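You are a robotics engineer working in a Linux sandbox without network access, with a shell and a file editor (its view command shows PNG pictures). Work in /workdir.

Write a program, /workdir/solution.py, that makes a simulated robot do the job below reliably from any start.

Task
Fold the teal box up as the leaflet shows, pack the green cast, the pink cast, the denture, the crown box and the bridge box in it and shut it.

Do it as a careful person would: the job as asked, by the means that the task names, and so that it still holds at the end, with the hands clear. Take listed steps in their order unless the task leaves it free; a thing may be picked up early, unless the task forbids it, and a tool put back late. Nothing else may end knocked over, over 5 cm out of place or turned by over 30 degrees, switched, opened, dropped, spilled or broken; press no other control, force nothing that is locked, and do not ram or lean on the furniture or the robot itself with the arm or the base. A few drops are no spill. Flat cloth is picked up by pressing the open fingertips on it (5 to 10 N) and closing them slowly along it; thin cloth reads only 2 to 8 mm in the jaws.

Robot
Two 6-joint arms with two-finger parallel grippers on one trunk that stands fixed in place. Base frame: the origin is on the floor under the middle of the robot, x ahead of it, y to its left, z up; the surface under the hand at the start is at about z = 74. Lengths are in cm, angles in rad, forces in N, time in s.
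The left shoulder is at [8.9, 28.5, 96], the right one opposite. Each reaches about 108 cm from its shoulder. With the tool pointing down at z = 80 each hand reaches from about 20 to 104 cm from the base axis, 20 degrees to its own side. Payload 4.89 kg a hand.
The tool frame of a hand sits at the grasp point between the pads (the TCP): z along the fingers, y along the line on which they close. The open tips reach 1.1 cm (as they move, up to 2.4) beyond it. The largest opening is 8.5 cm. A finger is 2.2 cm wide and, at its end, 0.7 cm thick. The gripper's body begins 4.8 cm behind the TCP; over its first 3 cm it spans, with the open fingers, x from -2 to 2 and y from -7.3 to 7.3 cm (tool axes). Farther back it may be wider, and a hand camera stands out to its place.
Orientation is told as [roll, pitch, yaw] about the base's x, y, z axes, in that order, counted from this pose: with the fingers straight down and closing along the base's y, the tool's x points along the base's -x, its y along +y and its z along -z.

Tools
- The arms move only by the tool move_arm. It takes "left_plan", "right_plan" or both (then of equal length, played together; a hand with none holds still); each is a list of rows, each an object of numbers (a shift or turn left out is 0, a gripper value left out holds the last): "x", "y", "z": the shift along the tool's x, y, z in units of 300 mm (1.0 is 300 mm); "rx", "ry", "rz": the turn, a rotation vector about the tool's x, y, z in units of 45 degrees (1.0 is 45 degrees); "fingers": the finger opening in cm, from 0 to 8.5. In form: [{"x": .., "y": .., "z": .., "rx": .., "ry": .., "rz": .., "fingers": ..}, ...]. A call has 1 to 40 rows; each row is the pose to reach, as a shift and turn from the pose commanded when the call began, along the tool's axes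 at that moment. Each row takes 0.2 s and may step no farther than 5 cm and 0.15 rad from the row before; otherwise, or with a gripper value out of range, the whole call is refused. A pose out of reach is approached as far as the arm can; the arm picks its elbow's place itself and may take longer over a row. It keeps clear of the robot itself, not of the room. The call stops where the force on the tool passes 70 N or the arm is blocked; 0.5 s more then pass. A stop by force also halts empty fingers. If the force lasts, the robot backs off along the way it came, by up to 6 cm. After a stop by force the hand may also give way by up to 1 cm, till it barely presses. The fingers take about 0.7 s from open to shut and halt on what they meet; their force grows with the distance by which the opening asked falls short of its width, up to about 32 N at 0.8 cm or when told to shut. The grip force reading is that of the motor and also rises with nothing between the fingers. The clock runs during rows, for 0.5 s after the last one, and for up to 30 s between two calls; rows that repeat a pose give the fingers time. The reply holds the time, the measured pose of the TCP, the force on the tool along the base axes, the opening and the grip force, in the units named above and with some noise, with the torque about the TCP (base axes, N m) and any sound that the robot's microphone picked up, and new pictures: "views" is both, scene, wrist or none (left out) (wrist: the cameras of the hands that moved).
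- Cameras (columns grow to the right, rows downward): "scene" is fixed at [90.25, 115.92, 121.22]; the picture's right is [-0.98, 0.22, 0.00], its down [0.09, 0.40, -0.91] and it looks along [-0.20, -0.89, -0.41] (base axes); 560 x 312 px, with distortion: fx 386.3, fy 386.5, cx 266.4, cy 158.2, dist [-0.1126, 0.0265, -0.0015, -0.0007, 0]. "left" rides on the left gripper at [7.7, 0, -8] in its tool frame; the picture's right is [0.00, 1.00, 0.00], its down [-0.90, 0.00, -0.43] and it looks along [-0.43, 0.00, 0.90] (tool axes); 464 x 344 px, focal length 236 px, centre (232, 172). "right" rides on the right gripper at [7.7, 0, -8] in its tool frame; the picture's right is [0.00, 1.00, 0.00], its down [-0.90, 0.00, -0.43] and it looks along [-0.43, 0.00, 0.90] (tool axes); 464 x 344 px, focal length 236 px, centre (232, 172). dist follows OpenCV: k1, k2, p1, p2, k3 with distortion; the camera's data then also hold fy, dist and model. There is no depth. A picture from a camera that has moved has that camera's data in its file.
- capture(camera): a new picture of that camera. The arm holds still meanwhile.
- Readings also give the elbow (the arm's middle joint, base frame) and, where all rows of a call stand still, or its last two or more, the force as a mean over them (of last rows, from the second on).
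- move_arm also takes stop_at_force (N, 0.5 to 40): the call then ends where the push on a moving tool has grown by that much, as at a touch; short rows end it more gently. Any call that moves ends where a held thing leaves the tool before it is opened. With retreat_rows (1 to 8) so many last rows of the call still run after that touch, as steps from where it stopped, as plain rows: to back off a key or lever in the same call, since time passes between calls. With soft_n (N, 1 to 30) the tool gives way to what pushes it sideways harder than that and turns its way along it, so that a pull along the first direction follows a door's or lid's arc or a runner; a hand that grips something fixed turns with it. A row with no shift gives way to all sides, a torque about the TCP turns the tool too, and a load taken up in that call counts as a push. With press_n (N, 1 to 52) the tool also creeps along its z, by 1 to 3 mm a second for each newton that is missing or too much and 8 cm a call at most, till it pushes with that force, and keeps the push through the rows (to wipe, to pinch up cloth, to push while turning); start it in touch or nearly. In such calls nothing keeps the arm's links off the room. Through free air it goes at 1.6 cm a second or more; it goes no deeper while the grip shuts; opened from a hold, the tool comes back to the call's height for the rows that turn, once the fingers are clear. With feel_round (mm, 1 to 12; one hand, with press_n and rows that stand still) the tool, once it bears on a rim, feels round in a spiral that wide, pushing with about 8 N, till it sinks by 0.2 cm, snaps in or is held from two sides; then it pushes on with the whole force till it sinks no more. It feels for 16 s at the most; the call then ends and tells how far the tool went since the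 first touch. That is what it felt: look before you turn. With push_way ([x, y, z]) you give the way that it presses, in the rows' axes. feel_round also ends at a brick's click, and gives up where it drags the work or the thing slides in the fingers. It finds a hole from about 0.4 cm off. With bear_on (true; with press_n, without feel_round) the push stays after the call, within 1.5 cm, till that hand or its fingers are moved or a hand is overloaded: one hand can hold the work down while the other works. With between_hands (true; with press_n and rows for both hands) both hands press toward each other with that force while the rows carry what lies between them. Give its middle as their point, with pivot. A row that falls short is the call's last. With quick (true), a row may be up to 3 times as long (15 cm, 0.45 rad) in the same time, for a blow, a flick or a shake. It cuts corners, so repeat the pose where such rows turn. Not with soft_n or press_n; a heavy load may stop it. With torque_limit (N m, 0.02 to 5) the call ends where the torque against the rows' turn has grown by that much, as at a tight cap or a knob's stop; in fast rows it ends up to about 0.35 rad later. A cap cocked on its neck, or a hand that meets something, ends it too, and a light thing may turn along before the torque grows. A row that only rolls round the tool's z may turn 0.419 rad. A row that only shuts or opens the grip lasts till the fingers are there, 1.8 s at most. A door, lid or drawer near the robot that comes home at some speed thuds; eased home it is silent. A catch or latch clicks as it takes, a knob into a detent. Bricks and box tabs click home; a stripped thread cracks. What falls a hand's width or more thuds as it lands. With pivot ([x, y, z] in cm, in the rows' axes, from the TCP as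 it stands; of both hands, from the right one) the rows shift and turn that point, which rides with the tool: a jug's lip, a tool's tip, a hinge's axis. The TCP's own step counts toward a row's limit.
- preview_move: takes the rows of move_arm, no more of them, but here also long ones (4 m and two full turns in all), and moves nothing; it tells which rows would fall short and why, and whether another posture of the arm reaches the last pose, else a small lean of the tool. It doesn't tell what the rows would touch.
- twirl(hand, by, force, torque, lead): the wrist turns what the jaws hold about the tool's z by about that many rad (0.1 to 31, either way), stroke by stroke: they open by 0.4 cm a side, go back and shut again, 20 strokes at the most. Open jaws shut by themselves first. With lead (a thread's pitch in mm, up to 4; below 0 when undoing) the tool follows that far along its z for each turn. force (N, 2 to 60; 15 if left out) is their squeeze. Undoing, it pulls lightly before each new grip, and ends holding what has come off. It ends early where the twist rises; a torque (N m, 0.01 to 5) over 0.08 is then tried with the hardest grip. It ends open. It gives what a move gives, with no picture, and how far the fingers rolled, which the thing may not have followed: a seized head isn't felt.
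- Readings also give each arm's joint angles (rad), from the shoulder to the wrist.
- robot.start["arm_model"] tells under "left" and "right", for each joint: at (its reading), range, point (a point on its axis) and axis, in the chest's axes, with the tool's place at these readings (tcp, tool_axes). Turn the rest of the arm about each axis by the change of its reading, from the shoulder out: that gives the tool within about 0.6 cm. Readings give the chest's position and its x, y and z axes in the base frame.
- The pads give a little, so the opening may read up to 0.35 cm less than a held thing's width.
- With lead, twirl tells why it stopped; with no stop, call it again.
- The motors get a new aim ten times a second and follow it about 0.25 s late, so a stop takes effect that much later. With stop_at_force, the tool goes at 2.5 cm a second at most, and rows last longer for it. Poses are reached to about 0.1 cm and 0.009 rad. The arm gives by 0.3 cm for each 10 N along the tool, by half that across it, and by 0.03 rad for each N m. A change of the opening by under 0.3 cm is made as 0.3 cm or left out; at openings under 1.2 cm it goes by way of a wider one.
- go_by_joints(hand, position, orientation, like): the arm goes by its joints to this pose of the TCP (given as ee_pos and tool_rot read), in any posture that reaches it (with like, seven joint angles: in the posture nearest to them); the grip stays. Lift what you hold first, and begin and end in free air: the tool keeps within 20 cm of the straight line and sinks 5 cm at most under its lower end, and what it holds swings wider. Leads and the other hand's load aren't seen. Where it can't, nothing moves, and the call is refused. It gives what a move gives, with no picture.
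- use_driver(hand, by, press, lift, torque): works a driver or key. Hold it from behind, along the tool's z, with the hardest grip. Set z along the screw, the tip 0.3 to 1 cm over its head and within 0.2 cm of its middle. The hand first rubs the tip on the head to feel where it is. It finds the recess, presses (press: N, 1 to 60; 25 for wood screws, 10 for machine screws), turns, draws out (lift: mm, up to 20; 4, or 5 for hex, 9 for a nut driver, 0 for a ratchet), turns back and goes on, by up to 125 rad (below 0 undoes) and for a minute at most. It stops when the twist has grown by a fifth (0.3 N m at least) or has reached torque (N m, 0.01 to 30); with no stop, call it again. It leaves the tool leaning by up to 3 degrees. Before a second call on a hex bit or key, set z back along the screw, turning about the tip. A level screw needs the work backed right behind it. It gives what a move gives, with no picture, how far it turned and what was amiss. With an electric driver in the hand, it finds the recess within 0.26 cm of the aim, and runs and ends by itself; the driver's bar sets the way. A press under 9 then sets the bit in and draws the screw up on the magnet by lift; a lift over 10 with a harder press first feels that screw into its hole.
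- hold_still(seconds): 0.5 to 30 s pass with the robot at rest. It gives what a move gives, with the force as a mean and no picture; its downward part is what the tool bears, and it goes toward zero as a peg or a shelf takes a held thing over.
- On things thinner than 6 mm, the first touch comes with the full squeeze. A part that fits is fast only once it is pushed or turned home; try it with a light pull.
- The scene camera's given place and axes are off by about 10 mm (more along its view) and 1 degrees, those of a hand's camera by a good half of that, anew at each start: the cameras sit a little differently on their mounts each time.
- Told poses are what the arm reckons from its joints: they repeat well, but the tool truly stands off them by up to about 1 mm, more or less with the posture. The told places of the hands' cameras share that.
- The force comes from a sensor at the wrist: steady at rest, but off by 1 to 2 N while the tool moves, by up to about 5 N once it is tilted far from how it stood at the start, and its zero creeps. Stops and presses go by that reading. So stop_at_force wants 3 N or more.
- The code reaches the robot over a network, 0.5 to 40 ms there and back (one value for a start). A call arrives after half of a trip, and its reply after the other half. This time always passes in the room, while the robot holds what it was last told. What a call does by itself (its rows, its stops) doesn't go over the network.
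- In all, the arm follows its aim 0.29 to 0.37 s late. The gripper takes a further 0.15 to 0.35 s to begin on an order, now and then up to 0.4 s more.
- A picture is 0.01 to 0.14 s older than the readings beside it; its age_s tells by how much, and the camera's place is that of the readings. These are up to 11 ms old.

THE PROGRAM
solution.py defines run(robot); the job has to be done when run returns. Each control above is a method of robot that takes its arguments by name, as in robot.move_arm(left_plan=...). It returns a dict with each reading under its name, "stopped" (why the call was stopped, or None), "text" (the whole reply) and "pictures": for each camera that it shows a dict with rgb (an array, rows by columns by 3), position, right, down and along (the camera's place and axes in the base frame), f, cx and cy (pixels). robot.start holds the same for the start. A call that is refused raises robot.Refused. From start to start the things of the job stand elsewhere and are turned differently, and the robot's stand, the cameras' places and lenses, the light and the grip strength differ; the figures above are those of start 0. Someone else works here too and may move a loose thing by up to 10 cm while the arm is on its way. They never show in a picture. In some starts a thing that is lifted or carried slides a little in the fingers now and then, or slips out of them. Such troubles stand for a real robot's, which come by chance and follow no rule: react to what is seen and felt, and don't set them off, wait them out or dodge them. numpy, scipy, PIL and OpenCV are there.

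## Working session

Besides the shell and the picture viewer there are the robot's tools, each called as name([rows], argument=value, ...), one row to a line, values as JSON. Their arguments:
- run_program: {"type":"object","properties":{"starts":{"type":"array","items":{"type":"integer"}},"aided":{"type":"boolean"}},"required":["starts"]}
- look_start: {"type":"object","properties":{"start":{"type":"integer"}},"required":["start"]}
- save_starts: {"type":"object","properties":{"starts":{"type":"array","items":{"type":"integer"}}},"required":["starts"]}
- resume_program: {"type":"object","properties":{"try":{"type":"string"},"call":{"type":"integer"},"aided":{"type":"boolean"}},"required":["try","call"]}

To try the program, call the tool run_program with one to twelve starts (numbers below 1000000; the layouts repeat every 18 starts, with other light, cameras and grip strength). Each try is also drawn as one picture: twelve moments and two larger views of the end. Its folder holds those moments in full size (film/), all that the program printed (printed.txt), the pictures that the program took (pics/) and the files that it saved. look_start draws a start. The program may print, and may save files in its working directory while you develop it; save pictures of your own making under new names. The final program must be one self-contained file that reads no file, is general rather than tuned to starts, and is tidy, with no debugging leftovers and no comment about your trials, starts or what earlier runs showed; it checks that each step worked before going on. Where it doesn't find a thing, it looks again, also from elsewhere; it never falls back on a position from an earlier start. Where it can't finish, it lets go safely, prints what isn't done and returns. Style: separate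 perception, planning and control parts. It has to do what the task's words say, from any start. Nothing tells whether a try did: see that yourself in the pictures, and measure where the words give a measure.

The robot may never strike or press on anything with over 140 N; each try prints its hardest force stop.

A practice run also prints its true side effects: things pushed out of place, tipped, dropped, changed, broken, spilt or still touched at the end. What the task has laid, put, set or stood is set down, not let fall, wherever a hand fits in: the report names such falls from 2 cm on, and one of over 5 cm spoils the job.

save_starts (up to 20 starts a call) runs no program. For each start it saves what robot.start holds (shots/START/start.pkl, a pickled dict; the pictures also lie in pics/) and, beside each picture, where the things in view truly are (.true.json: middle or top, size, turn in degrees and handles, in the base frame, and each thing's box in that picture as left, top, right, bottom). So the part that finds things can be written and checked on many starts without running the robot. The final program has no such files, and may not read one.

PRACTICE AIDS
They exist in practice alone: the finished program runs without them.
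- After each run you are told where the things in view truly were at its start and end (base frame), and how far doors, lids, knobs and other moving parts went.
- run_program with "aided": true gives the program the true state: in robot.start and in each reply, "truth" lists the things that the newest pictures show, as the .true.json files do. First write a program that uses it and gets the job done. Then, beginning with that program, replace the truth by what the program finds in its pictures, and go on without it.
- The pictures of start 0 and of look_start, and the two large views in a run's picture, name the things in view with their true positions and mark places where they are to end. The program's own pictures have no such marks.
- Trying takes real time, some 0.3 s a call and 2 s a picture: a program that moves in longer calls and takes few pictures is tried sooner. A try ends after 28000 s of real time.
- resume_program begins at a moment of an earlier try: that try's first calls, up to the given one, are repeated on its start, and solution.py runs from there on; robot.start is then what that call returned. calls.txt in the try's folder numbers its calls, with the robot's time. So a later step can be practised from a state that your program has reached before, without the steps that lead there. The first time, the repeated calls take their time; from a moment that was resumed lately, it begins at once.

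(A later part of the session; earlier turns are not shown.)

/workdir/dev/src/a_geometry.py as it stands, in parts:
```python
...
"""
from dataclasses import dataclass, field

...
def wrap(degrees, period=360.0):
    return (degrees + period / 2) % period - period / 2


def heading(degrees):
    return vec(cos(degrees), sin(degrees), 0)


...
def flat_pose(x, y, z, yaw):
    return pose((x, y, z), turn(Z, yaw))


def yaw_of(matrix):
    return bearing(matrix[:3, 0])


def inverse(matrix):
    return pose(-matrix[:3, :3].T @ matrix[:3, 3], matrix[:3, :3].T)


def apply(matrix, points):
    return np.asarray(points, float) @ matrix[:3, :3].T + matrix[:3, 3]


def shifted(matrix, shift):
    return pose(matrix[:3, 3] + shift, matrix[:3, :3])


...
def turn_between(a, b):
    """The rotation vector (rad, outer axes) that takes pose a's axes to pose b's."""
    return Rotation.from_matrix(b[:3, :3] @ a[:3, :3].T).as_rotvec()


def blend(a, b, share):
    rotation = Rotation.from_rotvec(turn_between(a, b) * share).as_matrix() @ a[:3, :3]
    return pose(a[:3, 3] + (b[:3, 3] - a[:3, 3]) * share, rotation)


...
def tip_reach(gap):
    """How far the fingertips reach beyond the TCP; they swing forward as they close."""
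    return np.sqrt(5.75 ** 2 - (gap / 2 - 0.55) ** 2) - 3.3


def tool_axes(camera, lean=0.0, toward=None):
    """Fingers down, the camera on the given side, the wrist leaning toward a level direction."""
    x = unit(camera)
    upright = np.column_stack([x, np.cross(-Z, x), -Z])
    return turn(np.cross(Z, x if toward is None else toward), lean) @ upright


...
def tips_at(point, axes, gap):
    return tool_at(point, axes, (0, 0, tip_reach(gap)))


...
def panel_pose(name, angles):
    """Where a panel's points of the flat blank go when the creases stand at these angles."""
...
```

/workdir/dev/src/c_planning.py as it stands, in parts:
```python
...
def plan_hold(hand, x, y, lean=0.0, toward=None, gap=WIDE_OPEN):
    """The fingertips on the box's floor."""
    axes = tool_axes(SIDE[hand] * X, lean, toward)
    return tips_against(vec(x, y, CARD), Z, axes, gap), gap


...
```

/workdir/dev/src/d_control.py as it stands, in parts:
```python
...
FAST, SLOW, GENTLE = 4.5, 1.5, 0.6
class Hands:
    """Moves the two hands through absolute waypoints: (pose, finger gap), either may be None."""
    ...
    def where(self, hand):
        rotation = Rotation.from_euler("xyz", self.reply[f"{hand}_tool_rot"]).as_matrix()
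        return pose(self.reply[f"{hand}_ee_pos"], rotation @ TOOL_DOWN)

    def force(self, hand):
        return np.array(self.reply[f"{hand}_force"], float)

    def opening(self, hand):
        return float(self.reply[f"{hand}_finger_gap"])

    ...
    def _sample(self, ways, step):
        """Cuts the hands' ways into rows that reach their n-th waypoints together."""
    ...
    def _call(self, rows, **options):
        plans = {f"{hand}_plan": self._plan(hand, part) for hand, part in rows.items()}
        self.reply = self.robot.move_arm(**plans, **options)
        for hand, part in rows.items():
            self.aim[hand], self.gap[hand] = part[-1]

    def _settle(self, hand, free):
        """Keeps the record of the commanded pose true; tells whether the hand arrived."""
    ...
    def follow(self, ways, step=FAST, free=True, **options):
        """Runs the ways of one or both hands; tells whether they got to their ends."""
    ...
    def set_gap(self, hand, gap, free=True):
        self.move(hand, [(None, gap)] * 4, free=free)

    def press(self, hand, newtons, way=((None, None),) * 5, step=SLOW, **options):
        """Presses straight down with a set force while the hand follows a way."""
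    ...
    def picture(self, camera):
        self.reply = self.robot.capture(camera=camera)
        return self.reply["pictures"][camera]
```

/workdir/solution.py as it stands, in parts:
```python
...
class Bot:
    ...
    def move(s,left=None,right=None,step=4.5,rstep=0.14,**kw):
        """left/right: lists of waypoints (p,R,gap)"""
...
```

```bash
cd /workdir && cat dev/src/c_planning.py dev/src/d_control.py
```

```text
# ======================================================================================
# Planning: ways of the hands, as lists of (tool pose in the box frame, finger gap)
# ======================================================================================

@dataclass(frozen=True)
class Edge:
    """A free edge of the flat blank at which a panel is picked up."""
    middle: tuple
    outward: tuple
    gap: float
    lift: float


def edge_pose(edge, first, second, lean=0.0):
    """Both fingertips beside an edge, each given as (way in past the edge, height)."""
    outward = vec(*edge.outward, 0)
    along = np.cross(-Z, outward)
    half = edge.gap / 2 + PAD_THICKNESS / 2
    a, b = (vec(*edge.middle, height) - inward * outward + s * half * along
            for s, (inward, height) in ((1, first), (-1, second)))
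    y = unit(a - b)
    z = tool_axes(outward, lean)[:, 2]
    z = unit(z - y * (z @ y))
    axes = np.column_stack([np.cross(y, z), y, z])
    return tool_at((a + b) / 2, axes, (-FINGER_HALF_WIDTH, 0, tip_reach(edge.gap))), edge.gap


def carry_panel(name, edge, angles, lean, overlap):
    """The fingers' sides bear a panel's edge; once it is steep, their tips push its outer face."""
    placed = panel_pose(name, angles)
    outward = vec(*edge.outward, 0)
    axes = tool_axes(outward, lean)
    corner = apply(placed, vec(*edge.middle, 0))
    down_the_face, normal = placed[:3, :3] @ -outward, placed[:3, :3] @ -Z
    if axes[:, 2] @ normal > 0 and normal[2] < 0:
        tip = corner + overlap * axes[:, 2]
    else:
        tip = corner + overlap * down_the_face
    return tool_at(tip, axes, (-FINGER_HALF_WIDTH, 0, tip_reach(edge.gap))), edge.gap


def side_edge(hand):
    return Edge((SIDE[hand] * 15.05, 0.0), (SIDE[hand], 0), WIDE_OPEN, 0.6)


FRONT_EDGE = Edge((0.0, -19.5), (0, -1), 5.0, 0.9)
WING_EDGE = Edge((-13.65, 23.0), (-1, 0), 4.6, 0.9)
SCOOP_LEAN = 30.0


def plan_hold(hand, x, y, lean=0.0, toward=None, gap=WIDE_OPEN):
    """The fingertips on the box's floor."""
    axes = tool_axes(SIDE[hand] * X, lean, toward)
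    return tips_against(vec(x, y, CARD), Z, axes, gap), gap


def plan_scoop(edge, bite):
    """One fingertip lifts the edge a little by friction; the other one gets under it."""
    clear = bite - 0.5
    return [edge_pose(edge, (bite + 0.02, edge.lift / 2), (clear, 0.0)),
            edge_pose(edge, (bite + 0.05, edge.lift), (clear, 0.0)),
            edge_pose(edge, (bite + 0.05, edge.lift), (clear, 0.0)),
            edge_pose(edge, (bite + 0.05, edge.lift), (bite + 0.05, 0.0)),
            edge_pose(edge, (bite + 0.05, edge.lift), (bite + 0.05, 0.0)),
            edge_pose(edge, (clear, edge.lift), (bite + 0.05, 0.0)),
            edge_pose(edge, (clear, 0.6), (bite + 0.15, 0.6), SCOOP_LEAN / 2),
            edge_pose(edge, (bite, 1.15), (bite + 0.35, 1.15), SCOOP_LEAN)]


def plan_side(hand, first, last):
    name, edge = f"{hand} side", side_edge(hand)
    return [carry_panel(name, edge, {name: a}, SCOOP_LEAN, np.interp(a, (20, 50), (0.7, 1.1)))
            for a in steps(first, last, 6)]


def plan_ear(hand, end, first, last, side_angle):
    """The shut fingers push an ear round its upright crease."""
    s, e = SIDE[hand], -1 if end == "front" else 1
    name = f"{hand} {end} ear"
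    way = []
    for angle in steps(first, last, 8):
        placed = panel_pose(name, {f"{hand} side": side_angle, name: angle})
        swing = np.interp(angle, (0, 105), (25, 100 if end == "front" else 65))
        axes = tool_axes(vec(s * cos(swing), e * sin(swing), 0), 15)
        point = apply(placed, vec(s * 11.5, e * 12.2, 0))
        way.append((tips_against(point, placed[:3, :3] @ -Z, axes, 0.0), 0.0))
    return way


def front_angles(total):
    """How the three creases of the front share a turn of the inner wall that is pushed at its end."""
    marks = (0, 33, 106, 120, 196, 270)
    return {"front wall": np.interp(total, marks, (0, 16.5, 90, 90, 90, 90)),
            "wall top": np.interp(total, marks, (0, 8.7, 8.5, 16, 90, 90)),
            "inner wall": np.interp(total, marks, (0, 7.8, 7.5, 14, 16, 90))}


def plan_front(first, last):
    """The fingers raise the front wall by the inner wall's edge and roll the inner wall over."""
    way = []
    for total in steps(first, last, 6):
        angles = front_angles(total)
        if total <= 100:
            way.append(carry_panel("inner wall", FRONT_EDGE, angles, SCOOP_LEAN,
                                   np.interp(total, (20, 60), (1.0, 1.6))))
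            continue
        placed = panel_pose("inner wall", angles)
        axes = tool_axes(-Y, np.interp(total, (120, 230), (SCOOP_LEAN, 0)))
        reach = np.interp(total, (100, 150, 200, 240), (18.45, 17.7, 18.0, 18.7))
        point = apply(placed, vec(0, -reach, 0))
        way.append((tips_against(point, placed[:3, :3] @ -Z, axes, FRONT_EDGE.gap), FRONT_EDGE.gap))
    return way
# ======================================================================================
# Control
# ======================================================================================

TOOL_DOWN = np.diag([-1.0, 1.0, -1.0])
FAST, SLOW, GENTLE = 4.5, 1.5, 0.6


class Hands:
    """Moves the two hands through absolute waypoints: (pose, finger gap), either may be None."""

    def __init__(self, robot):
        self.robot = robot
        self.reply = robot.start
        self.aim = {hand: self.where(hand) for hand in SIDE}
        self.gap = {hand: min(self.opening(hand), WIDE_OPEN) for hand in SIDE}

    def where(self, hand):
        rotation = Rotation.from_euler("xyz", self.reply[f"{hand}_tool_rot"]).as_matrix()
        return pose(self.reply[f"{hand}_ee_pos"], rotation @ TOOL_DOWN)

    def force(self, hand):
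        return np.array(self.reply[f"{hand}_force"], float)

    def opening(self, hand):
        return float(self.reply[f"{hand}_finger_gap"])

    def joints(self, hand):
        return np.array(self.reply[f"{hand}_joint angles"], float)

    def _sample(self, ways, step):
        """Cuts the hands' ways into rows that reach their n-th waypoints together."""
        rows = {hand: [] for hand in ways}
        now = {hand: (self.aim[hand], self.gap[hand]) for hand in ways}
        turn_step = min(0.14, 0.14 * step)
        for index in range(max(len(way) for way in ways.values())):
            goals, count = {}, 1
            for hand, way in ways.items():
                goal, gap = way[min(index, len(way) - 1)]
                goal = now[hand][0] if goal is None else goal
                goals[hand] = (goal, now[hand][1] if gap is None else gap)
                count = max(count, np.linalg.norm((goal - now[hand][0])[:3, 3]) / step,
                            np.linalg.norm(turn_between(now[hand][0], goal)) / turn_step)
            count = int(np.ceil(count - 1e-6))
            for hand, (goal, gap) in goals.items():
                rows[hand] += [(blend(now[hand][0], goal, k / count), gap) for k in range(1, count + 1)]
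            now = goals
        return rows

    def _plan(self, hand, rows):
        plan = []
        for goal, gap in rows:
            change = inverse(self.aim[hand]) @ goal
            values = [*change[:3, 3] / 30, *turn_between(np.eye(4), change) / (np.pi / 4), gap]
            plan.append(dict(zip(("x", "y", "z", "rx", "ry", "rz", "fingers"), map(float, values))))
        return plan

    def _call(self, rows, **options):
        plans = {f"{hand}_plan": self._plan(hand, part) for hand, part in rows.items()}
        self.reply = self.robot.move_arm(**plans, **options)
        for hand, part in rows.items():
            self.aim[hand], self.gap[hand] = part[-1]

    def _settle(self, hand, free):
        """Keeps the record of the commanded pose true; tells whether the hand arrived."""
        actual = self.where(hand)
        off = np.linalg.norm((actual - self.aim[hand])[:3, 3])
        askew = np.linalg.norm(turn_between(actual, self.aim[hand]))
        arrived = off < 1.2 and askew < 0.08 and not self.reply["stopped"]
        if not arrived:
            self.aim[hand] = actual
        elif free:
            self.aim[hand] = blend(self.aim[hand], actual, 1.0 if off > 0.15 or askew > 0.012 else 0.3)
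        return arrived

    def follow(self, ways, step=FAST, free=True, **options):
        """Runs the ways of one or both hands; tells whether they got to their ends."""
        rows = self._sample(ways, step)
        count = len(next(iter(rows.values())))
        for first in range(0, count, 40):
            self._call({hand: part[first:first + 40] for hand, part in rows.items()}, **options)
            if not all([self._settle(hand, free and first + 40 >= count) for hand in rows]):
                return False
        return True

    def move(self, hand, way, step=FAST, free=True, **options):
        if not self.follow({hand: way}, step, free, **options):
            raise Failure(f"the {hand} hand did not get through ({self.reply['stopped']})")

    def move_both(self, ways, step=FAST):
        if not self.follow(ways, step):
            raise Failure(f"the hands did not get through ({self.reply['stopped']})")

    def set_gap(self, hand, gap, free=True):
        self.move(hand, [(None, gap)] * 4, free=free)

    def press(self, hand, newtons, way=((None, None),) * 5, step=SLOW, **options):
        """Presses straight down with a set force while the hand follows a way."""
        rows = self._sample({hand: list(way)}, step)[hand]
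        for first in range(0, len(rows), 40):
            part = rows[first:first + 40]
            sunk = self.aim[hand][2, 3] - part[0][0][2, 3] if first else 0.0
            part = [(shifted(goal, sunk * Z), gap) for goal, gap in part]
            down = self.aim[hand][:3, :3].T @ -Z
            self._call({hand: part}, press_n=newtons, push_way=[float(v) for v in down], **options)
            if self.reply["stopped"]:
                self.aim[hand] = self.where(hand)
                raise Failure(f"the {hand} hand could not press ({self.reply['stopped']})")
            self.aim[hand] = shifted(self.aim[hand], Z * (
                self.where(hand)[2, 3] - 0.03 * newtons - self.aim[hand][2, 3]))

    def picture(self, camera):
        self.reply = self.robot.capture(camera=camera)
        return self.reply["pictures"][camera]
```

```bash
cd /workdir && cat dev/lib0.py dev/e7.py dev/kin.py dev/chk1.py
```

```text
import numpy as np, cv2, pickle, json
from scipy.spatial.transform import Rotation as Rot
np.set_printoptions(suppress=True,linewidth=200)
R0=np.diag([-1.,1.,-1.])
def unit(v):
    v=np.asarray(v,float); return v/np.linalg.norm(v)
def rotv(v): return Rot.from_rotvec(np.asarray(v,float)).as_matrix()
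def rpy2R(r): return Rot.from_euler('xyz',r).as_matrix()@R0
def R2rpy(R): return Rot.from_matrix(R@R0.T).as_euler('xyz')
def frame(z,y=None,x=None):
    z=unit(z)
    if y is not None:
        y=unit(np.asarray(y,float)-z*np.dot(y,z)); x=np.cross(y,z)
    else:
        x=unit(np.asarray(x,float)-z*np.dot(x,z)); y=np.cross(z,x)
    return np.column_stack([x,y,z])
class Bot:
    def __init__(s,robot):
        s.r=robot; s.last=robot.start; s.cmd={}; s.gap={}
        for h in('left','right'):
            s.sync(h); s.gap[h]=min(8.5,s.last[h+'_finger_gap'])
    def meas(s,h): return np.array(s.last[h+'_ee_pos'],float),rpy2R(s.last[h+'_tool_rot'])
    def sync(s,h): s.cmd[h]=s.meas(h)
    def move(s,left=None,right=None,step=4.5,rstep=0.14,**kw):
        """left/right: lists of waypoints (p,R,gap)"""
        way={h:w for h,w in(('left',left),('right',right)) if w}
        n=max(len(w) for w in way.values())
        rows={h:[] for h in way}
        cur={h:(*s.cmd[h],s.gap[h]) for h in way}
        for i in range(n):
            k=1; tg={}
            for h,w in way.items():
                t=w[min(i,len(w)-1)]
                t=(cur[h][0] if t[0] is None else np.asarray(t[0],float),cur[h][1] if t[1] is None else t[1],cur[h][2] if len(t)<3 or t[2] is None else t[2])
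                tg[h]=t
                k=max(k,int(np.ceil(np.linalg.norm(t[0]-cur[h][0])/step-1e-6)),int(np.ceil(Rot.from_matrix(t[1]@cur[h][1].T).magnitude()/rstep-1e-6)))
            for h in way:
                rv=Rot.from_matrix(tg[h][1]@cur[h][1].T).as_rotvec()
                for j in range(1,k+1):
                    rows[h].append((cur[h][0]+(tg[h][0]-cur[h][0])*j/k,rotv(rv*j/k)@cur[h][1],tg[h][2]))
                cur[h]=tg[h]
        N=len(next(iter(rows.values())))
        views=kw.pop('views','none')
        for a in range(0,N,40):
            args={}
            for h in way:
                p0,Rr=s.cmd[h]; pl=[]
                for p,R,g in rows[h][a:a+40]:
                    d=Rr.T@(p-p0)/30; rv=Rot.from_matrix(Rr.T@R).as_rotvec()/(np.pi/4)
                    pl.append(dict(x=float(d[0]),y=float(d[1]),z=float(d[2]),rx=float(rv[0]),ry=float(rv[1]),rz=float(rv[2]),fingers=float(g)))
                args[h+'_plan']=pl
            s.last=s.r.move_arm(**args,**kw,views=views if a+40>=N else 'none')
            for h in way:
                p,R,g=rows[h][a:a+40][-1]; s.cmd[h]=(p,R); s.gap[h]=g
            if s.last['stopped']:
                print('STOPPED',s.last['stopped'][:90])
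                for h in way: s.sync(h)
                break
            for h in way:
                if np.linalg.norm(s.meas(h)[0]-s.cmd[h][0])>1.5: print('SHORT',h,s.last['text'][-400:]); s.sync(h)
        return s.last
    def report(s,tag=''):
        o=f"[{tag}] t={s.last['time_s']}"
        for h in('left','right'):
            p,R=s.meas(h)
            o+=f" | {h[0]} p={p} err={np.round(p-s.cmd[h][0],2)} rerr={Rot.from_matrix(R@s.cmd[h][1].T).magnitude():.3f} F={s.last[h+'_force']} gap={s.last[h+'_finger_gap']} gf={s.last[h+'_grasp_force']}"
        print(o)
    def cap(s,c,name=None):
        r=s.r.capture(camera=c); p=r['pictures'][c]
        if name: pickle.dump(p,open(name+'.pkl','wb'))
        return p
CAM_P=np.array([7.7,0,-8.]); CAM_R=np.column_stack([[0,1,0],unit([-.9025,0,-.4306]),unit([-.4306,0,.9025])])
def cam_pose(pos,target,down):
    a=unit(np.asarray(target,float)-pos); C=frame(a,y=down)
    R=C@CAM_R.T
    return np.asarray(pos,float)-R@CAM_P,R
SH={'teal box left side':'LS','teal box right side':'RS','teal box left front ear':'LFE','teal box right front ear':'RFE','teal box left back ear':'LBE','teal box right back ear':'RBE','teal box front wall':'FW','teal box wall top':'WT','teal box inner wall':'IW','teal box back wall':'BW','teal box lid':'LID','teal box lid flap':'FLAP','teal box left lid wing':'LW','teal box right lid wing':'RW'}
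def things(r):
    t=r.get('truth') or []
    if isinstance(t,dict): t=t.get('things',t)
    return {x['name']:x for x in t}
def tstr(r):
    T=things(r); b=T.get('teal box')
    return (f"box {b['centre']} {b['yaw']} tilt {b['tilt']} " if b else '')+' '.join(f"{SH[n]}={T[n]['now']:.0f}" for n in SH if n in T)
def run(robot):
    b=Bot(robot)
    c=np.array([70.1,18.4,74.]); Rb=rotv([0,0,np.radians(-26)])
    W=lambda *p:c+Rb@np.array(p,float)
    A=np.array([-1.1,4.6,1.1]);B=np.array([-1.1,-4.6,1.1])
    def rep(tag,h='left'):
        p,R=b.meas(h); 
        T=things(b.last); a=np.radians(T['teal box left side']['now']); F=Rb.T@b.last['left_force']
        print(f"{tag} A={np.round(Rb.T@(p+R@A-c),2)[[0,2]]} B={np.round(Rb.T@(p+R@B-c),2)[[0,2]]} FL={np.round(F,1)} Ft={-F[0]*np.sin(a)-F[2]*np.cos(a):.1f} FR={np.round(Rb.T@b.last['right_force'],1)} {T['teal box']['centre']} {T['teal box left side']['now']}",b.last.get('sound',''))
        return np.degrees(a)
    def pose(ax,az,bx,bz,lean):
        a=np.array([ax,4.6,az]); bb=np.array([bx,-4.6,bz]); y=unit(a-bb); l=np.radians(lean)
        z=np.array([np.sin(l),0,-np.cos(l)]); z=unit(z-y*(z@y)); R=Rb@np.column_stack([np.cross(y,z),y,z])
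        return W(*(a+bb)/2)-R@(A+B)/2,R,8.5
    Rh=Rb@frame([-0.1,0.55,-1],x=[0,-1,0])
    ph=W(4,-1,0.8)-Rh[:,2]*2.4
    b.move(left=[pose(-15.5,10,-15.9,10,0)],right=[(ph+[0,0,10],Rh,0)])
    b.move(left=[pose(-15.5,1,-15.9,1,0)],right=[(ph+[0,0,.3],Rh,0)]); rep('above')
    d=Rh.T@[0,0,-1]
    b.move(right=[(None,None)]*6,press_n=30,push_way=list(map(float,d)),bear_on=True); rep('press R','right'); b.sync('right')
    b.move(left=[pose(-15.4,0.05,-15.8,0.05,0),pose(-14.8,0.05,-15.2,0.05,0)]); rep('in')
    b.move(left=[pose(-14.78,0.35,-15.2,0.05,0),pose(-14.75,0.65,-15.2,0.05,0)]); rep('A up')
    b.move(left=[pose(-14.75,0.65,-14.75,0.05,0),pose(-15.2,0.65,-14.75,0.05,0)]); rep('B in')
    b.move(left=[pose(-15.2,0.65,-14.6,0.65,12)]); rep('lean')
    b.move(left=[pose(-15.,1.1,-14.3,1.1,24)]); rep('lean')
    b.move(left=[pose(-14,1.1,-14,1.1,24)]); a=rep('both')
    if a<5: return
    for x,z in((-13.5,1.1),(-13,1.2),(-14.5,1.1),(-12.5,1.5),(-12,2),(-14.5,1.1),(-11,2.5),(-10,3),(-9.7,3),(-14,2),(-9,3),(-13.5,3),(-8,3),(-13.5,3),(-7,3),(-13,3)):
        b.move(left=[pose(x,z,x,z,24)]); rep(f'x{x}')
    b.last=robot.hold_still(seconds=5); rep('wait')
"""offline kinematics + collision check"""
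import pickle,numpy as np,cv2
exec(open('/workdir/dev/src/a_geometry.py').read())
AM=pickle.load(open('/workdir/shots/0/start.pkl','rb'))['arm_model']
IDX=[0,1,3,4,5,6]
def fk(h,q):
    m=AM[h]; T=pose((0,0,96)); Ts=[];ax=[];pt=[]
    for i in range(7):
        if i!=2:
            ax.append(T[:3,:3]@unit(m['axis'][i])); pt.append(apply(T,m['point'][i]))
            T=T@turn_about(np.array(m['point'][i]),m['axis'][i],np.degrees(q[i]-m['at'][i]))
    U,_,Vt=np.linalg.svd(np.array(m['tool_axes']).T)
    return T@pose(m['tcp'],U@Vt),np.array(ax),np.array(pt)
def ik(h,T,q):
    q=np.array(q,float)
    for it in range(60):
        F,ax,pt=fk(h,q); e=np.r_[(T-F)[:3,3],turn_between(F,T)*20]
        if np.linalg.norm(e)<1e-2: break
        J=np.vstack([np.cross(ax,F[:3,3]-pt).T,ax.T*20])
        dq=J.T@np.linalg.solve(J@J.T+0.5*np.eye(6),e); dq*=min(1,.3/np.abs(dq).max())
        q[IDX]+=dq; r=np.array(AM[h]['range']); q=np.clip(q,r[:,0],r[:,1])
    return q,np.linalg.norm(e)
def seg(a,b,r):
    n=int(np.linalg.norm(np.subtract(b,a))/(r*.5))+2
    return np.c_[np.linspace(a,b,n),np.full(n,r)]
def gripper_spheres(g):
    t=tip_reach(g); S=[]
    for s in(-1,1):
        for x in(-.6,.6):
            S.append(seg((x,s*(g/2+.4),t-.4),(x,s*(g/2+.4),t-3.6),.45))
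            S.append(seg((x,s*(g/2+.8),t-1.1),(x,s*(g/2+.8),t-3.6),.45))
        k=6.0+ .3*g/8.5
        for x in(-.7,.7): S.append(seg((x,s*(g/2+2.35),t-4.6),(x,s*(5.4+.11*g),-6.9-.1*g),.7))
        for x in(-1.35,1.35): S.append(seg((x,s*(g/2+.7),t-4.4),(x,s*1.3,-8.5),.6))
        S.append(seg((0,s*2,-7.5),(0,s*5.3,-7.5),1.3))
    S.append(seg((0,0,-11),(0,0,-16),3.9)); S.append(seg((0,-1.5,-7),(0,1.5,-7),2.1))
    S.append(seg((8,-.5,-8.4),(8,.5,-8.4),1.7)); S.append(seg((3.5,0,-10.3),(7,0,-8.8),.8))
    for y in(-1,1): S.append(seg((-4.3,y,-7.6),(-4.3,y,-9.4),1.1))
    return np.vstack(S)
def spheres(h,q,g):
    F,ax,pt=fk(h,q); G=gripper_spheres(g); G=np.c_[apply(F,G[:,:3]),G[:,3]]
    w3=F[:3,3]-F[:3,2]*24.2; n=unit(pt[4]-pt[3]); off=(pt[1]-pt[2])@n
    A=[seg(F[:3,3]-F[:3,2]*16,F[:3,3]-F[:3,2]*26,4),seg(w3,pt[4]-unit(w3-pt[4])*1.5,4),seg(pt[4],pt[3]-n*1.5,4),seg(pt[3],pt[2],4),seg(pt[2]+n*off,pt[1],5),seg(pt[2],pt[2]+n*off,6)]
    return G,np.vstack(A)
def dist(A,B): return (np.linalg.norm(A[:,None,:3]-B[None,:,:3],axis=2)-A[:,None,3]-B[None,:,3]).min()
def panel_dist(S,Tb,ang,name):
    P=apply(inverse(Tb@panel_pose(name,ang)),S[:,:3]); o=np.array(PANELS[name].outline,np.float32)
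    d=np.array([max(0,-cv2.pointPolygonTest(o,(float(p[0]),float(p[1])),True)) for p in P])
    return (np.hypot(d,np.maximum(0,abs(P[:,2]-.15)-.15))-S[:,3]).min()
def check(tag,Tb,ways,angs=None,q0=None,verbose=False):
    """ways: hand->list of (pose in box frame,gap)"""
    q={h:np.array(AM[h]['at']) for h in ways}; n=max(len(w) for w in ways.values())
    for h in ways:
        F=fk(h,q[h])[0]; T=Tb@ways[h][0][0]
        if q0 and h in q0: q[h]=q0[h]; F=fk(h,q[h])[0]
        for s in np.linspace(0,1,12): q[h],e=ik(h,blend(F,T,s),q[h])
    out=dict(arm=99,table=99,err=0); Q={h:[] for h in ways}; hits={}
    for i in range(n):
        S={}
        for h,w in ways.items():
            T,g=w[min(i,len(w)-1)]; q[h],e=ik(h,Tb@T,q[h]); Q[h].append(q[h]); out['err']=max(out['err'],e)
            G,A=spheres(h,q[h],g); S[h]=np.vstack([G,A])
            body=S[h][S[h][:,3]>.5]; out['table']=min(out['table'],(body[:,2]-body[:,3]).min()-74)
            if angs is not None:
                a=angs[min(i,len(angs)-1)] if isinstance(angs,list) else angs
                for nm in PANELS:
                    for part,SS in(('body',body[body[:,2]<110]),('finger',G[G[:,3]<.5])):
                        d=panel_dist(SS,Tb,a,nm)
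                        if d<(.6 if part=='body' else .2) and d<hits.get((h,part,nm),(9,))[0]: hits[h,part,nm]=(round(d,2),i)
        if len(S)==2: out['arm']=min(out['arm'],dist(S['left'],S['right']))
    np.set_printoptions(precision=2,suppress=True,linewidth=200)
    print(tag,{k:round(float(v),2) for k,v in out.items()},*[f"| {h[0]} elbow>{np.min(Q[h],0)[3]:.2f} j5 {np.min(Q[h],0)[5]:.2f}..{np.max(Q[h],0)[5]:.2f} j6 {np.min(Q[h],0)[6]:.2f}..{np.max(Q[h],0)[6]:.2f}" for h in Q])
    if hits: print('    ',{' '.join(k):(float(v[0]),v[1]) for k,v in hits.items()})
    return q
from kin import *
exec(open('src/c_planning.py').read())
Tb=flat_pose(55,6,74,-68)
for h in SIDE:
    o=OTHER[h]; e=side_edge(h)
    A={f'{o} side':88 if h=='right' else 0}
    check('scoop '+h,Tb,{h:plan_scoop(e,.3),o:[plan_hold(o,SIDE[o]*2,0)]})
    check('side '+h,Tb,{h:plan_side(h,20,106),o:[plan_hold(o,SIDE[o]*2,0)]},[{**A,f'{h} side':a} for a in steps(20,106,6)])
    A={'left side':88,'right side':88}
    for end,y in(('front',2),('back',-1.5)):
        check(end+' ear '+h,Tb,{h:plan_ear(h,end,-10,106,88),o:[plan_hold(o,SIDE[o]*4,y,10)]},[{**A,f'{h} {end} ear':a} for a in steps(-10,106,8)])
A={'left side':88,'right side':88,'left front ear':90,'right front ear':90}
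check('front',Tb,{'right':plan_front(16,250),'left':[plan_hold('left',-3.5,6,25,unit([-1,1,0]),0)]},[{**A,**front_angles(a)} for a in steps(16,250,6)])
W=plan_front(16,250)
for t,(T,g) in zip(steps(16,250,6),W): print(round(t),np.round(apply(T,(0,0,tip_reach(g)))[1:],2),end='; ')
```

View /workdir/start0/pics/000_scene.png

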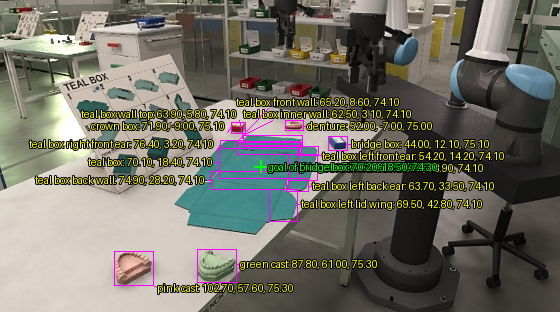

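```bash
cd /workdir && ls v runs/008_start0 runs/003_start0 && cat dev/mg.py && cat dev/rect.py && python3 -c "
import json
d=json.load(open('shots/0/pics/000_scene.true.json')) if __import__('os').path.exists('shots/0/pics/000_scene.true.json') else None
print(json.dumps(d)[:6000])"; ls shots/0 shots/0/pics
```

```text
runs/003_start0:
calls.txt
film
film.png
grip0.pkl
grip2.pkl
grip4.pkl
grip6.pkl
grip8.5.pkl
gripside.pkl
own0.pkl
own2.pkl
own4.pkl
own6.pkl
own8.5.pkl
pics
printed.txt
solution.py
top0.pkl
top1.pkl
top10.pkl
top2.pkl
top3.pkl
top4.pkl
top5.pkl
top6.pkl
top7.pkl
top8.pkl
top9.pkl

runs/008_start0:
calls.txt
film
film.png
pics
printed.txt
solution.py

v:
a.png
b.png
m0.png
m1.png
s0.png
import sys,cv2,numpy as np,argparse
a=argparse.ArgumentParser(); a.add_argument('out'); a.add_argument('files',nargs='+'); a.add_argument('-c',type=int,default=3); a.add_argument('-s',type=float,default=1); a.add_argument('-r',action='store_true'); a.add_argument('--crop',type=int,nargs=4); a.add_argument('-g',type=float,default=1)
a=a.parse_args()
ims=[]
for f in a.files:
    im=cv2.imread(f)
    if a.crop: im=im[a.crop[1]:a.crop[3],a.crop[0]:a.crop[2]]
    if a.r: im=im[::-1,::-1]
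    im=cv2.resize(im,None,fx=a.s,fy=a.s,interpolation=cv2.INTER_CUBIC if a.s>1 else cv2.INTER_AREA)
    if a.g!=1: im=(255*(im/255.)**a.g).astype(np.uint8)
    cv2.putText(im,f.split('/')[-1][:-4],(3,14),0,0.5,(0,255,255),1)
    ims.append(im)
H=max(i.shape[0] for i in ims);W=max(i.shape[1] for i in ims)
n=(len(ims)+a.c-1)//a.c
M=np.zeros((n*H,a.c*W,3),np.uint8)
for k,i in enumerate(ims): M[k//a.c*H:k//a.c*H+i.shape[0],k%a.c*W:k%a.c*W+i.shape[1]]=i
cv2.imwrite(a.out,M)
import pickle,numpy as np,cv2
from lib0 import *
c=np.array([70.1,18.4,74.3]); Rb=rotv([0,0,np.radians(-26)])
S=28
ys=np.arange(38,-23,-1/S); xs=np.arange(18,-18,-1/S)
Y,X=np.meshgrid(ys,xs)
P=c+X[...,None]*Rb[:,0]+Y[...,None]*Rb[:,1]
p=pickle.load(open('../runs/003_start0/top0.pkl','rb'))
def warp(p):
    d=P-p['position']; z=d@p['along']
    u=p['cx']+p['f']*(d@p['right'])/z; v=p['cy']+p['f']*(d@p['down'])/z
    return cv2.remap(p['rgb'],(u-.5).astype(np.float32),(v-.5).astype(np.float32),cv2.INTER_CUBIC),u,v
acc=np.zeros(P.shape[:2]+(3,)); best=np.full(P.shape[:2],1e9)
for k in range(0,9):
    p=pickle.load(open(f'../runs/003_start0/top{k}.pkl','rb'))
    im,u,v=warp(p)
    sc=np.hypot(u-232,v-130)+(1000 if k==0 else 0)
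    ok=(u>0)&(u<463)&(v>0)&((v<210)|((abs(u-232)<80)&(v<330)))
    m=ok&(sc<best); acc[m]=im[m]; best[m]=sc[m]
im=acc.astype(np.uint8)[:,:,::-1].copy()
for y in range(-22,38,2):
    u=int((38-y)*S); cv2.line(im,(u,0),(u,12),(0,0,255),1); cv2.putText(im,str(y),(u-8,26),0,.45,(0,0,255),1)
for x in range(-16,18,2):
    v=int((18-x)*S); cv2.line(im,(0,v),(12,v),(0,0,255),1); cv2.putText(im,str(x),(14,v+4),0,.45,(0,0,255),1)
for y in range(-22,38,2):
    for x in range(-16,18,2): cv2.circle(im,(int((38-y)*S),int((18-x)*S)),1,(0,0,255),-1)
cv2.imwrite('../v/a.png',im)
{"time_s": 0.0, "things": [{"name": "teal box", "centre": [70.1, 18.4, 74.1], "size": [19.3, 16.3, 0.3], "yaw": -26.0, "tilt": 0, "foot_top_z": [74.0, 74.3], "box": [219, 148, 298, 178]}, {"name": "green cast", "centre": [87.8, 61.0, 75.3], "size": [6.6, 5.8, 2.6], "yaw": 139.0, "tilt": 0, "foot_top_z": [74.0, 76.6], "box": [197, 249, 236, 282]}, {"name": "teal box inside", "top": [70.2, 18.5, 74.3], "size": [16.6, 12.6], "yaw": -26.0}, {"name": "pink cast", "centre": [102.7, 57.6, 75.3], "size": [6.6, 5.8, 2.6], "yaw": 34.0, "tilt": 0, "foot_top_z": [74.0, 76.6], "box": [114, 251, 153, 285]}, {"name": "denture", "centre": [52.0, -7.0, 75.0], "size": [6.3, 5.5, 2.0], "yaw": -132.0, "tilt": 0, "foot_top_z": [74.0, 76.0], "box": [285, 120, 303, 130]}, {"name": "crown box", "centre": [71.9, -9.0, 75.1], "size": [4.2, 4.2, 2.2], "yaw": -21.0, "tilt": 0, "foot_top_z": [74.0, 76.2], "box": [231, 122, 245, 133]}, {"name": "bridge box", "centre": [44.0, 12.1, 75.1], "size": [5.8, 3.8, 2.2], "yaw": -93.0, "tilt": 0, "foot_top_z": [74.0, 76.2], "box": [328, 136, 347, 150]}, {"name": "teal box left back ear", "centre": [63.7, 33.5, 74.1], "handles": [[65.7, 35.1, 74.1]], "moves": "turns", "axis": [0.9, -0.44, 0.0], "pivot":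 [62.4, 30.9, 74.1], "now": 0.0, "shut_open": [90.0, 0.0], "box": [286, 178, 308, 191]}, {"name": "teal box left side", "centre": [59.0, 23.9, 74.1], "moves": "turns", "axis": [0.44, 0.9, 0.0], "pivot": [61.4, 22.7, 74.1], "now": 0.0, "shut_open": [90.0, 0.0], "box": [288, 154, 317, 180]}, {"name": "teal box inner wall", "centre": [62.5, 3.1, 74.1], "handles": [[61.7, 1.4, 74.1]], "moves": "turns", "axis": [-0.9, 0.44, 0.0], "pivot": [63.7, 5.5, 74.1], "now": -0.0, "shut_open": [90.0, 0.0], "box": [243, 135, 302, 145]}, {"name": "teal box left lid wing", "centre": [69.5, 42.8, 74.1], "handles": [[68.5, 44.8, 74.1]], "moves": "turns", "axis": [0.44, 0.9, 0.0], "pivot": [71.3, 41.6, 74.1], "now": 0.0, "shut_open": [90.0, 0.0], "box": [269, 189, 297, 221]}, {"name": "teal box wall top", "centre": [63.9, 5.8, 74.1], "moves": "turns", "axis": [-0.9, 0.44, 0.0], "pivot": [64.0, 6.1, 74.1], "now": -0.0, "shut_open": [90.0, 0.0], "box": [243, 141, 300, 146]}, {"name": "teal box front wall", "centre": [65.2, 8.6, 74.1], "moves": "turns", "axis": [-0.9, 0.44, 0.0], "pivot": [66.5, 11.1, 74.1], "now": -0.0, "shut_open": [90.0, 0.0], "box": [236, 142, 301, 154]}, {"name": "teal box left front ear", "centre": [54.2, 14.2, 74.1], "handles": [[54.2, 11.7, 74.1]], "moves": "turns", "axis": [-0.9, 0.44, 0.0], "pivot": [55.4, 16.9, 74.1], "now": -0.0, "shut_open": [90.0, 0.0], "box": [299, 146, 318, 155]}, {"name": "teal box back wall", "centre": [74.9, 28.2, 74.1], "moves": "turns", "axis": [0.9, -0.44, 0.0], "pivot": [73.7, 25.7, 74.1], "now": -0.0, "shut_open": [90.0, 0.0], "box": [211, 171, 288, 189]}, {"name": "teal box right front ear", "centre": [76.4, 3.2, 74.1], "handles": [[75.0, 1.4, 74.1]], "moves": "turns", "axis": [-0.9, 0.44, 0.0], "pivot": [77.8, 5.9, 74.1], "now": -0.0, "shut_open":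 [90.0, 0.0], "box": [220, 140, 241, 148]}]}
shots/0:
pics
start.pkl

shots/0/pics:
000_left.json
000_left.png
000_left.true.json
000_right.json
000_right.png
000_right.true.json
000_scene.json
000_scene.png
000_scene.true.json
```

```bash
cd /workdir && cat runs/008_start0/calls.txt | head -8 && cat > dev/build.py <<'EOF'
"""python3 dev/build.py [tail files...]: concatenates dev/src/*.py (+ tails) into solution.py"""
import sys,glob
parts=[open(f).read().rstrip('\n') for f in sorted(glob.glob('/workdir/dev/src/*.py'))+['/workdir/dev/'+t for t in sys.argv[1:]]]
s='\n\n\n'.join(parts)+'\n'
compile(s,'solution.py','exec')
open('/workdir/solution.py','w').write(s)
print(len(s.splitlines()),'lines')
EOF
cat > dev/aid.py <<'EOF'
# ---- dev aids ----
import pickle
np.set_printoptions(suppress=True,linewidth=220,precision=2)
SH={'left side':'LS','right side':'RS','left front ear':'LFE','right front ear':'RFE','left back ear':'LBE','right back ear':'RBE','front wall':'FW','wall top':'WT','inner wall':'IW','back wall':'BW','lid':'LID','flap':'FLAP','left wing':'LW','right wing':'RW'}
def tname(n): return 'teal box '+{'flap':'lid flap','left wing':'left lid wing','right wing':'right lid wing'}.get(n,n)
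def things(r):
    t=r.get('truth') or []
    if isinstance(t,dict): t=t.get('things',t)
    return {x['name']:x for x in t}
class Counted:
    def __init__(s,robot,n=0): s.r=robot; s.n=n; s.start=robot.start; s.Refused=robot.Refused; s.last=robot.start; s.ang={}
    def __getattr__(s,k):
        f=getattr(s.r,k)
        def g(**a):
            r=f(**a); s.n+=1
            if k!='preview_move':
                s.last=r; T=things(r)
                s.ang.update({n:T[tname(n)]['now'] for n in SH if tname(n) in T})
                if r.get('sound'): print('   SOUND',s.n,r['sound'])
                if r.get('stopped'): print('   STOPPED',s.n,r['stopped'])
            return r
        return g
def true_box(r):
    T=things(r); b=T['teal box']; ang={n:T[tname(n)]['now'] for n in SH if tname(n) in T}
    P=[((0,0,.15),b['centre'])]
    for n in ang:
        p=PANELS[n]; q=p.parent; ok=True
        while q!='floor':
            ok&=q in ang; q=PANELS[q].parent
        if ok and 'wing' not in n: P.append((apply(panel_pose(p.parent,ang),vec(*p.crease,.15)),T[tname(n)]['pivot']))
    A=np.array([a for a,_ in P],float); B=np.array([a for _,a in P],float)
    s=least_squares(lambda v:np.r_[(apply(flat_pose(v[0],v[1],74,v[2]),A)-B)[:,:2].ravel(),.1*wrap(v[2]-b['yaw'])],[*b['centre'][:2],b['yaw']])
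    return flat_pose(s.x[0],s.x[1],74,s.x[2])
def rep(H,box,tag,hands=('left','right'),names=None):
    r=H.reply; T=things(r); o=f"[{H.robot.n}] {tag} t={r['time_s']:.0f}"
    if 'teal box' in T:
        d=inverse(box)@true_box(r); o+=f" box {d[0,3]:.2f},{d[1,3]:.2f},{yaw_of(d):.1f} z{T['teal box']['centre'][2]} tl{T['teal box']['tilt']}"
    for h in hands:
        t=apply(inverse(box)@H.where(h),(0,0,tip_reach(min(8.5,H.opening(h)))))
        o+=f" |{h[0]} {np.round(t,2)} F{np.round(box[:3,:3].T@H.force(h),1)} g{H.opening(h):.2f}"
    o+=' | '+' '.join(f"{SH[n]}={T[tname(n)]['now']:.0f}" for n in (names or SH) if tname(n) in T and (names or abs(T[tname(n)]['now'])>.6))
    print(o)
def placed(box,way): return [(None if p is None else box@p,g) for p,g in way]
def raised(w,dz): return (shifted(w[0],dz*Z),w[1])
EOF
cat > dev/t1.py <<'EOF'
def run(robot):
    robot=Counted(robot); H=Hands(robot)
    H.picture('scene'); T=things(H.reply); box=true_box(H.reply)
    H.move('left',[(tips_at(vec(60,45,100),tool_axes(heading(180)),8.5),8.5)])
    for name,spot in(('crown box',(66,-36)),('denture',(56,-31)),('bridge box',(47,-22))):
        t=T[name]; yaw=t['yaw']+(0 if name=='denture' else 90)
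        cam=180+wrap(yaw+90-180,180); ax=tool_axes(heading(cam))
        g=tips_at(vec(*t['centre'][:2],74.5),ax,4); p=tips_at(vec(*spot,74.55),ax,4)
        H.move('right',[raised((g,8.5),10),raised((g,8.5),2),(g,8.5)]); H.set_gap('right',0,False); print(name,H.opening('right'),H.reply['right_grasp_force'])
        H.move('right',[raised((g,0),8),raised((p,0),8),raised((p,0),1.5)]); H.move('right',[(p,0)],GENTLE,False); H.set_gap('right',8.5); H.move('right',[raised((p,8.5),10)])
    H.move('right',[(tips_at(vec(50,-35,100),tool_axes(heading(180)),8.5),8.5)])
    rep(H,box,'parked')
    goal=flat_pose(55,6,74,-68)
    w=plan_hold('left',0,3)
    H.move('left',placed(box,[raised(w,15),raised(w,1),raised(w,.1)]))
    H.press('left',15); rep(H,box,'pressed',['left'])
    rel=inverse(box)@H.aim['left']
    mid=blend(box,goal,.5)
    H.press('left',15,[(mid@rel,None),(goal@rel,None)],1.5); rep(H,goal,'dragged',['left'])
    H.move('left',[(shifted(H.aim['left'],12*Z),None)]); H.picture('scene'); rep(H,goal,'up')
EOF
python3 dev/build.py aid.py t1.py
```

```text
1 2.5 s move_arm
2 3.8 s move_arm
3 5.7 s move_arm
4 6.7 s move_arm
5 7.8 s move_arm
6 8.9 s move_arm
7 10.0 s move_arm
8 11.1 s move_arm
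499 lines
```

run_program(starts=[0], aided=true)

```text
start 0: the program crashed; ended at 54 s after 25 calls; force stops 0; side effects: none; picture: runs/009_start0/film.png
truly, at the start (base frame, cm): teal box middle [70.1, 18.4, 74.1], turned -26.0 degrees; green cast middle [87.8, 61.0, 75.3], turned 139.0 degrees; teal box inside top [70.2, 18.5, 74.3], turned -26.0 degrees; pink cast middle [102.7, 57.6, 75.3], turned 34.0 degrees; denture middle [52.0, -7.0, 75.0], turned -132.0 degrees; crown box middle [71.9, -9.0, 75.1], turned -21.0 degrees; bridge box middle [44.0, 12.1, 75.1], turned -93.0 degrees; teal box left back ear middle [63.7, 33.5, 74.1], turned to 0.0 degrees (shut 90.0, open 0.0); teal box left side middle [59.0, 23.9, 74.1], turned to 0.0 degrees (shut 90.0, open 0.0); teal box inner wall middle [62.5, 3.1, 74.1], turned to -0.0 degrees (shut 90.0, open 0.0); teal box left lid wing middle [69.5, 42.8, 74.1], turned to 0.0 degrees (shut 90.0, open 0.0); teal box wall top middle [63.9, 5.8, 74.1], turned to -0.0 degrees (shut 90.0, open 0.0); teal box front wall middle [65.2, 8.6, 74.1], turned to -0.0 degrees (shut 90.0, open 0.0); teal box left front ear middle [54.2, 14.2, 74.1], turned to -0.0 degrees (shut 90.0, open 0.0); teal box back wall middle [74.9, 28.2, 74.1], turned to -0.0 degrees (shut 90.0, open 0.0); teal box right front ear middle [76.4, 3.2, 74.1], turned to -0.0 degrees (shut 90.0, open 0.0)
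truly, at the end (base frame, cm): teal box middle [58.7, 6.4, 74.2], turned -51.0 degrees; green cast middle [87.8, 61.0, 75.3], turned 139.0 degrees; teal box inside top [58.8, 6.5, 74.3], turned -51.0 degrees; pink cast middle [102.7, 57.6, 75.3], turned 34.0 degrees; denture middle [56.0, -31.1, 75.0], turned -132.0 degrees; crown box middle [66.0, -36.0, 75.1], turned -21.0 degrees; bridge box middle [47.0, -22.0, 75.1], turned -93.0 degrees; teal box front wall middle [50.3, -0.5, 74.2], turned to 0.0 degrees (shut 90.0, open 0.0); teal box left side middle [50.8, 16.0, 74.2], turned to 0.0 degrees (shut 90.0, open 0.0); teal box back wall middle [67.2, 13.4, 74.2], turned to -0.0 degrees (shut 90.0, open 0.0); teal box right side middle [66.6, -3.2, 74.2], turned to 0.0 degrees (shut 90.0, open 0.0); teal box wall top middle [47.9, -2.5, 74.2], turned to -0.0 degrees (shut 90.0, open 0.0); teal box left front ear middle [42.5, 9.2, 74.2], turned to 0.0 degrees (shut 90.0, open 0.0); teal box left back ear middle [59.2, 22.8, 74.2], turned to 0.0 degrees (shut 90.0, open 0.0); teal box inner wall middle [45.5, -4.4, 74.2], turned to -0.0 degrees (shut 90.0, open 0.0); teal box right front ear middle [58.3, -10.0, 74.2], turned to 0.0 degrees (shut 90.0, open 0.0)
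truly, parts that move: teal box left back ear turns from 90 (shut) to 0 (open) degrees: 0 at the start, 0 to 0 on the way, 0 at the end; teal box left side turns from 90 (shut) to 0 (open) degrees: 0 at the start, 0 to 0 on the way, 0 at the end; teal box inner wall turns from 90 (shut) to 0 (open) degrees: -0 at the start, -0 to -0 on the way, -0 at the end; teal box left lid wing turns from 90 (shut) to 0 (open) degrees: 0 at the start, 0 to 0 on the way, 0 at the end; teal box wall top turns from 90 (shut) to 0 (open) degrees: -0 at the start, -0 to -0 on the way, -0 at the end; teal box front wall turns from 90 (shut) to 0 (open) degrees: -0 at the start, -0 to -0 on the way, 0 at the end; teal box left front ear turns from 90 (shut) to 0 (open) degrees: -0 at the start, -0 to -0 on the way, 0 at the end; teal box back wall turns from 90 (shut) to 0 (open) degrees: -0 at the start, -0 to -0 on the way, -0 at the end
crown box 4.21 31.8
denture 6.01 32.0
bridge box 3.8 31.5
[21] parked t=44 box -0.01,0.02,-0.0 z74.1 tl0 |l [-20.8   19.35  25.96] F[-0.2 -0.2 -0.3] g8.53 |r [  5.7  -56.75  25.98] F[-0.3  0.2 -0.3] g8.53 | 
[23] pressed t=49 box 0.02,-0.00,0.0 z74.1 tl0 |l [0.1  3.   0.23] F[-1.9 -0.8 14.9] g8.55 | 
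[24] dragged t=52 box 0.99,3.78,17.5 z74.1 tl0 |l [0.03 3.34 0.18] F[-4.  3. 15.] g8.68 | 
   STOPPED 25 stopped in row 3 (left hand): the held thing left the tool; the commanded pose is now the measured one
Traceback (most recent call last):
  File "solution.py", line 499, in run
    H.move('left',[(shifted(H.aim['left'],12*Z),None)]); H.picture('scene'); rep(H,goal,'up')
    ~~~~~~^^^^^^^^^^^^^^^^^^^^^^^^^^^^^^^^^^^^^^^^^^^^^
  File "solution.py", line 405, in move
    raise Failure(f"the {hand} hand did not get through ({self.reply['stopped']})")
<run_path>.Failure: the left hand did not get through (stopped in row 3 (left hand): the held thing left the tool; the commanded pose is now the measured one)
```

```bash
cd /workdir && python3 - <<'EOF'
s=open('dev/src/d_control.py').read()
old=s[s.index('    def follow('):s.index('    def move(self')]
new='''    def follow(self, ways, step=FAST, free=True, carrying=False, **options):
        """Runs the ways of one or both hands; tells whether they got to their ends."""
        rows = self._sample(ways, step)
        while all(rows.values()):
            self._call({hand: part[:MOST_ROWS] for hand, part in rows.items()}, **options)
            parted = re.search(r"row (\\d+).*left the tool", self.reply["stopped"] or "")
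            last = all(len(part) <= MOST_ROWS for part in rows.values())
            arrived = all([self._settle(hand, free and last) for hand in rows])
            if parted and not carrying:
                done = int(parted.group(1)) - 1
                rows = self._sample({hand: part[done:] for hand, part in rows.items()}, step)
            elif arrived:
                rows = {hand: part[MOST_ROWS:] for hand, part in rows.items()}
            else:
                return False
        return True

'''
s=s.replace(old,new).replace('FAST, SLOW, GENTLE = 4.5, 1.5, 0.6\n','FAST, SLOW, GENTLE = 4.5, 1.5, 0.6\nMOST_ROWS = 40\n').replace('range(0, len(rows), 40)','range(0, len(rows), MOST_ROWS)').replace('first + 40]','first + MOST_ROWS]')
open('dev/src/d_control.py','w').write(s)
s=open('dev/src/a_geometry.py').read()
s=s.replace('from dataclasses','import re\nfrom dataclasses',1)
open('dev/src/a_geometry.py','w').write(s)
s=open('dev/src/c_planning.py').read()
s+='''

def plan_slide(start, goal):
    """Poses of the blank while pressing fingers slide it.

    The fingers can turn it only while it glides, so a short way is drawn out by small circles.
    """
    straight = np.linalg.norm((goal - start)[:2, 3])
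    needed = 50 * np.linalg.norm(turn_between(start, goal))
    circles = int(np.ceil(needed / 15)) if needed > straight else 0
    shares = np.linspace(0, 1, max(12 * circles, int(straight / 1.5) + 1) + 1)[1:]
    radius = min(2.5, needed / 6) * np.minimum(1, np.minimum(shares, 1 - shares) * 3 * circles)
    return [shifted(blend(start, goal, share), r * heading(360 * circles * share))
            for share, r in zip(shares, radius)]
'''
open('dev/src/c_planning.py','w').write(s)
EOF
cat > dev/t2.py <<'EOF'
def run(robot):
    robot=Counted(robot,21); H=Hands(robot)
    goal=flat_pose(55,6,74,-68)
    for k in range(3):
        H.picture('scene'); box=true_box(H.reply); rep(H,goal,'seen',[])
        d=inverse(goal)@box
        if np.linalg.norm(d[:2,3])<.7 and abs(yaw_of(d))<2: break
        w=plan_hold('left',0,0)
        H.move('left',placed(box,[raised(w,8),raised(w,1),raised(w,.1)]))
        H.press('left',12)
        rel=inverse(box)@H.aim['left']
        H.press('left',12,[(p@rel,None) for p in plan_slide(box,goal)],2); rep(H,goal,'dragged',['left'])
        H.move('left',[(shifted(H.aim['left'],8*Z),None)])
    rep(H,goal,'up')
EOF
python3 dev/build.py aid.py t2.py
```

```text
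516 lines
```

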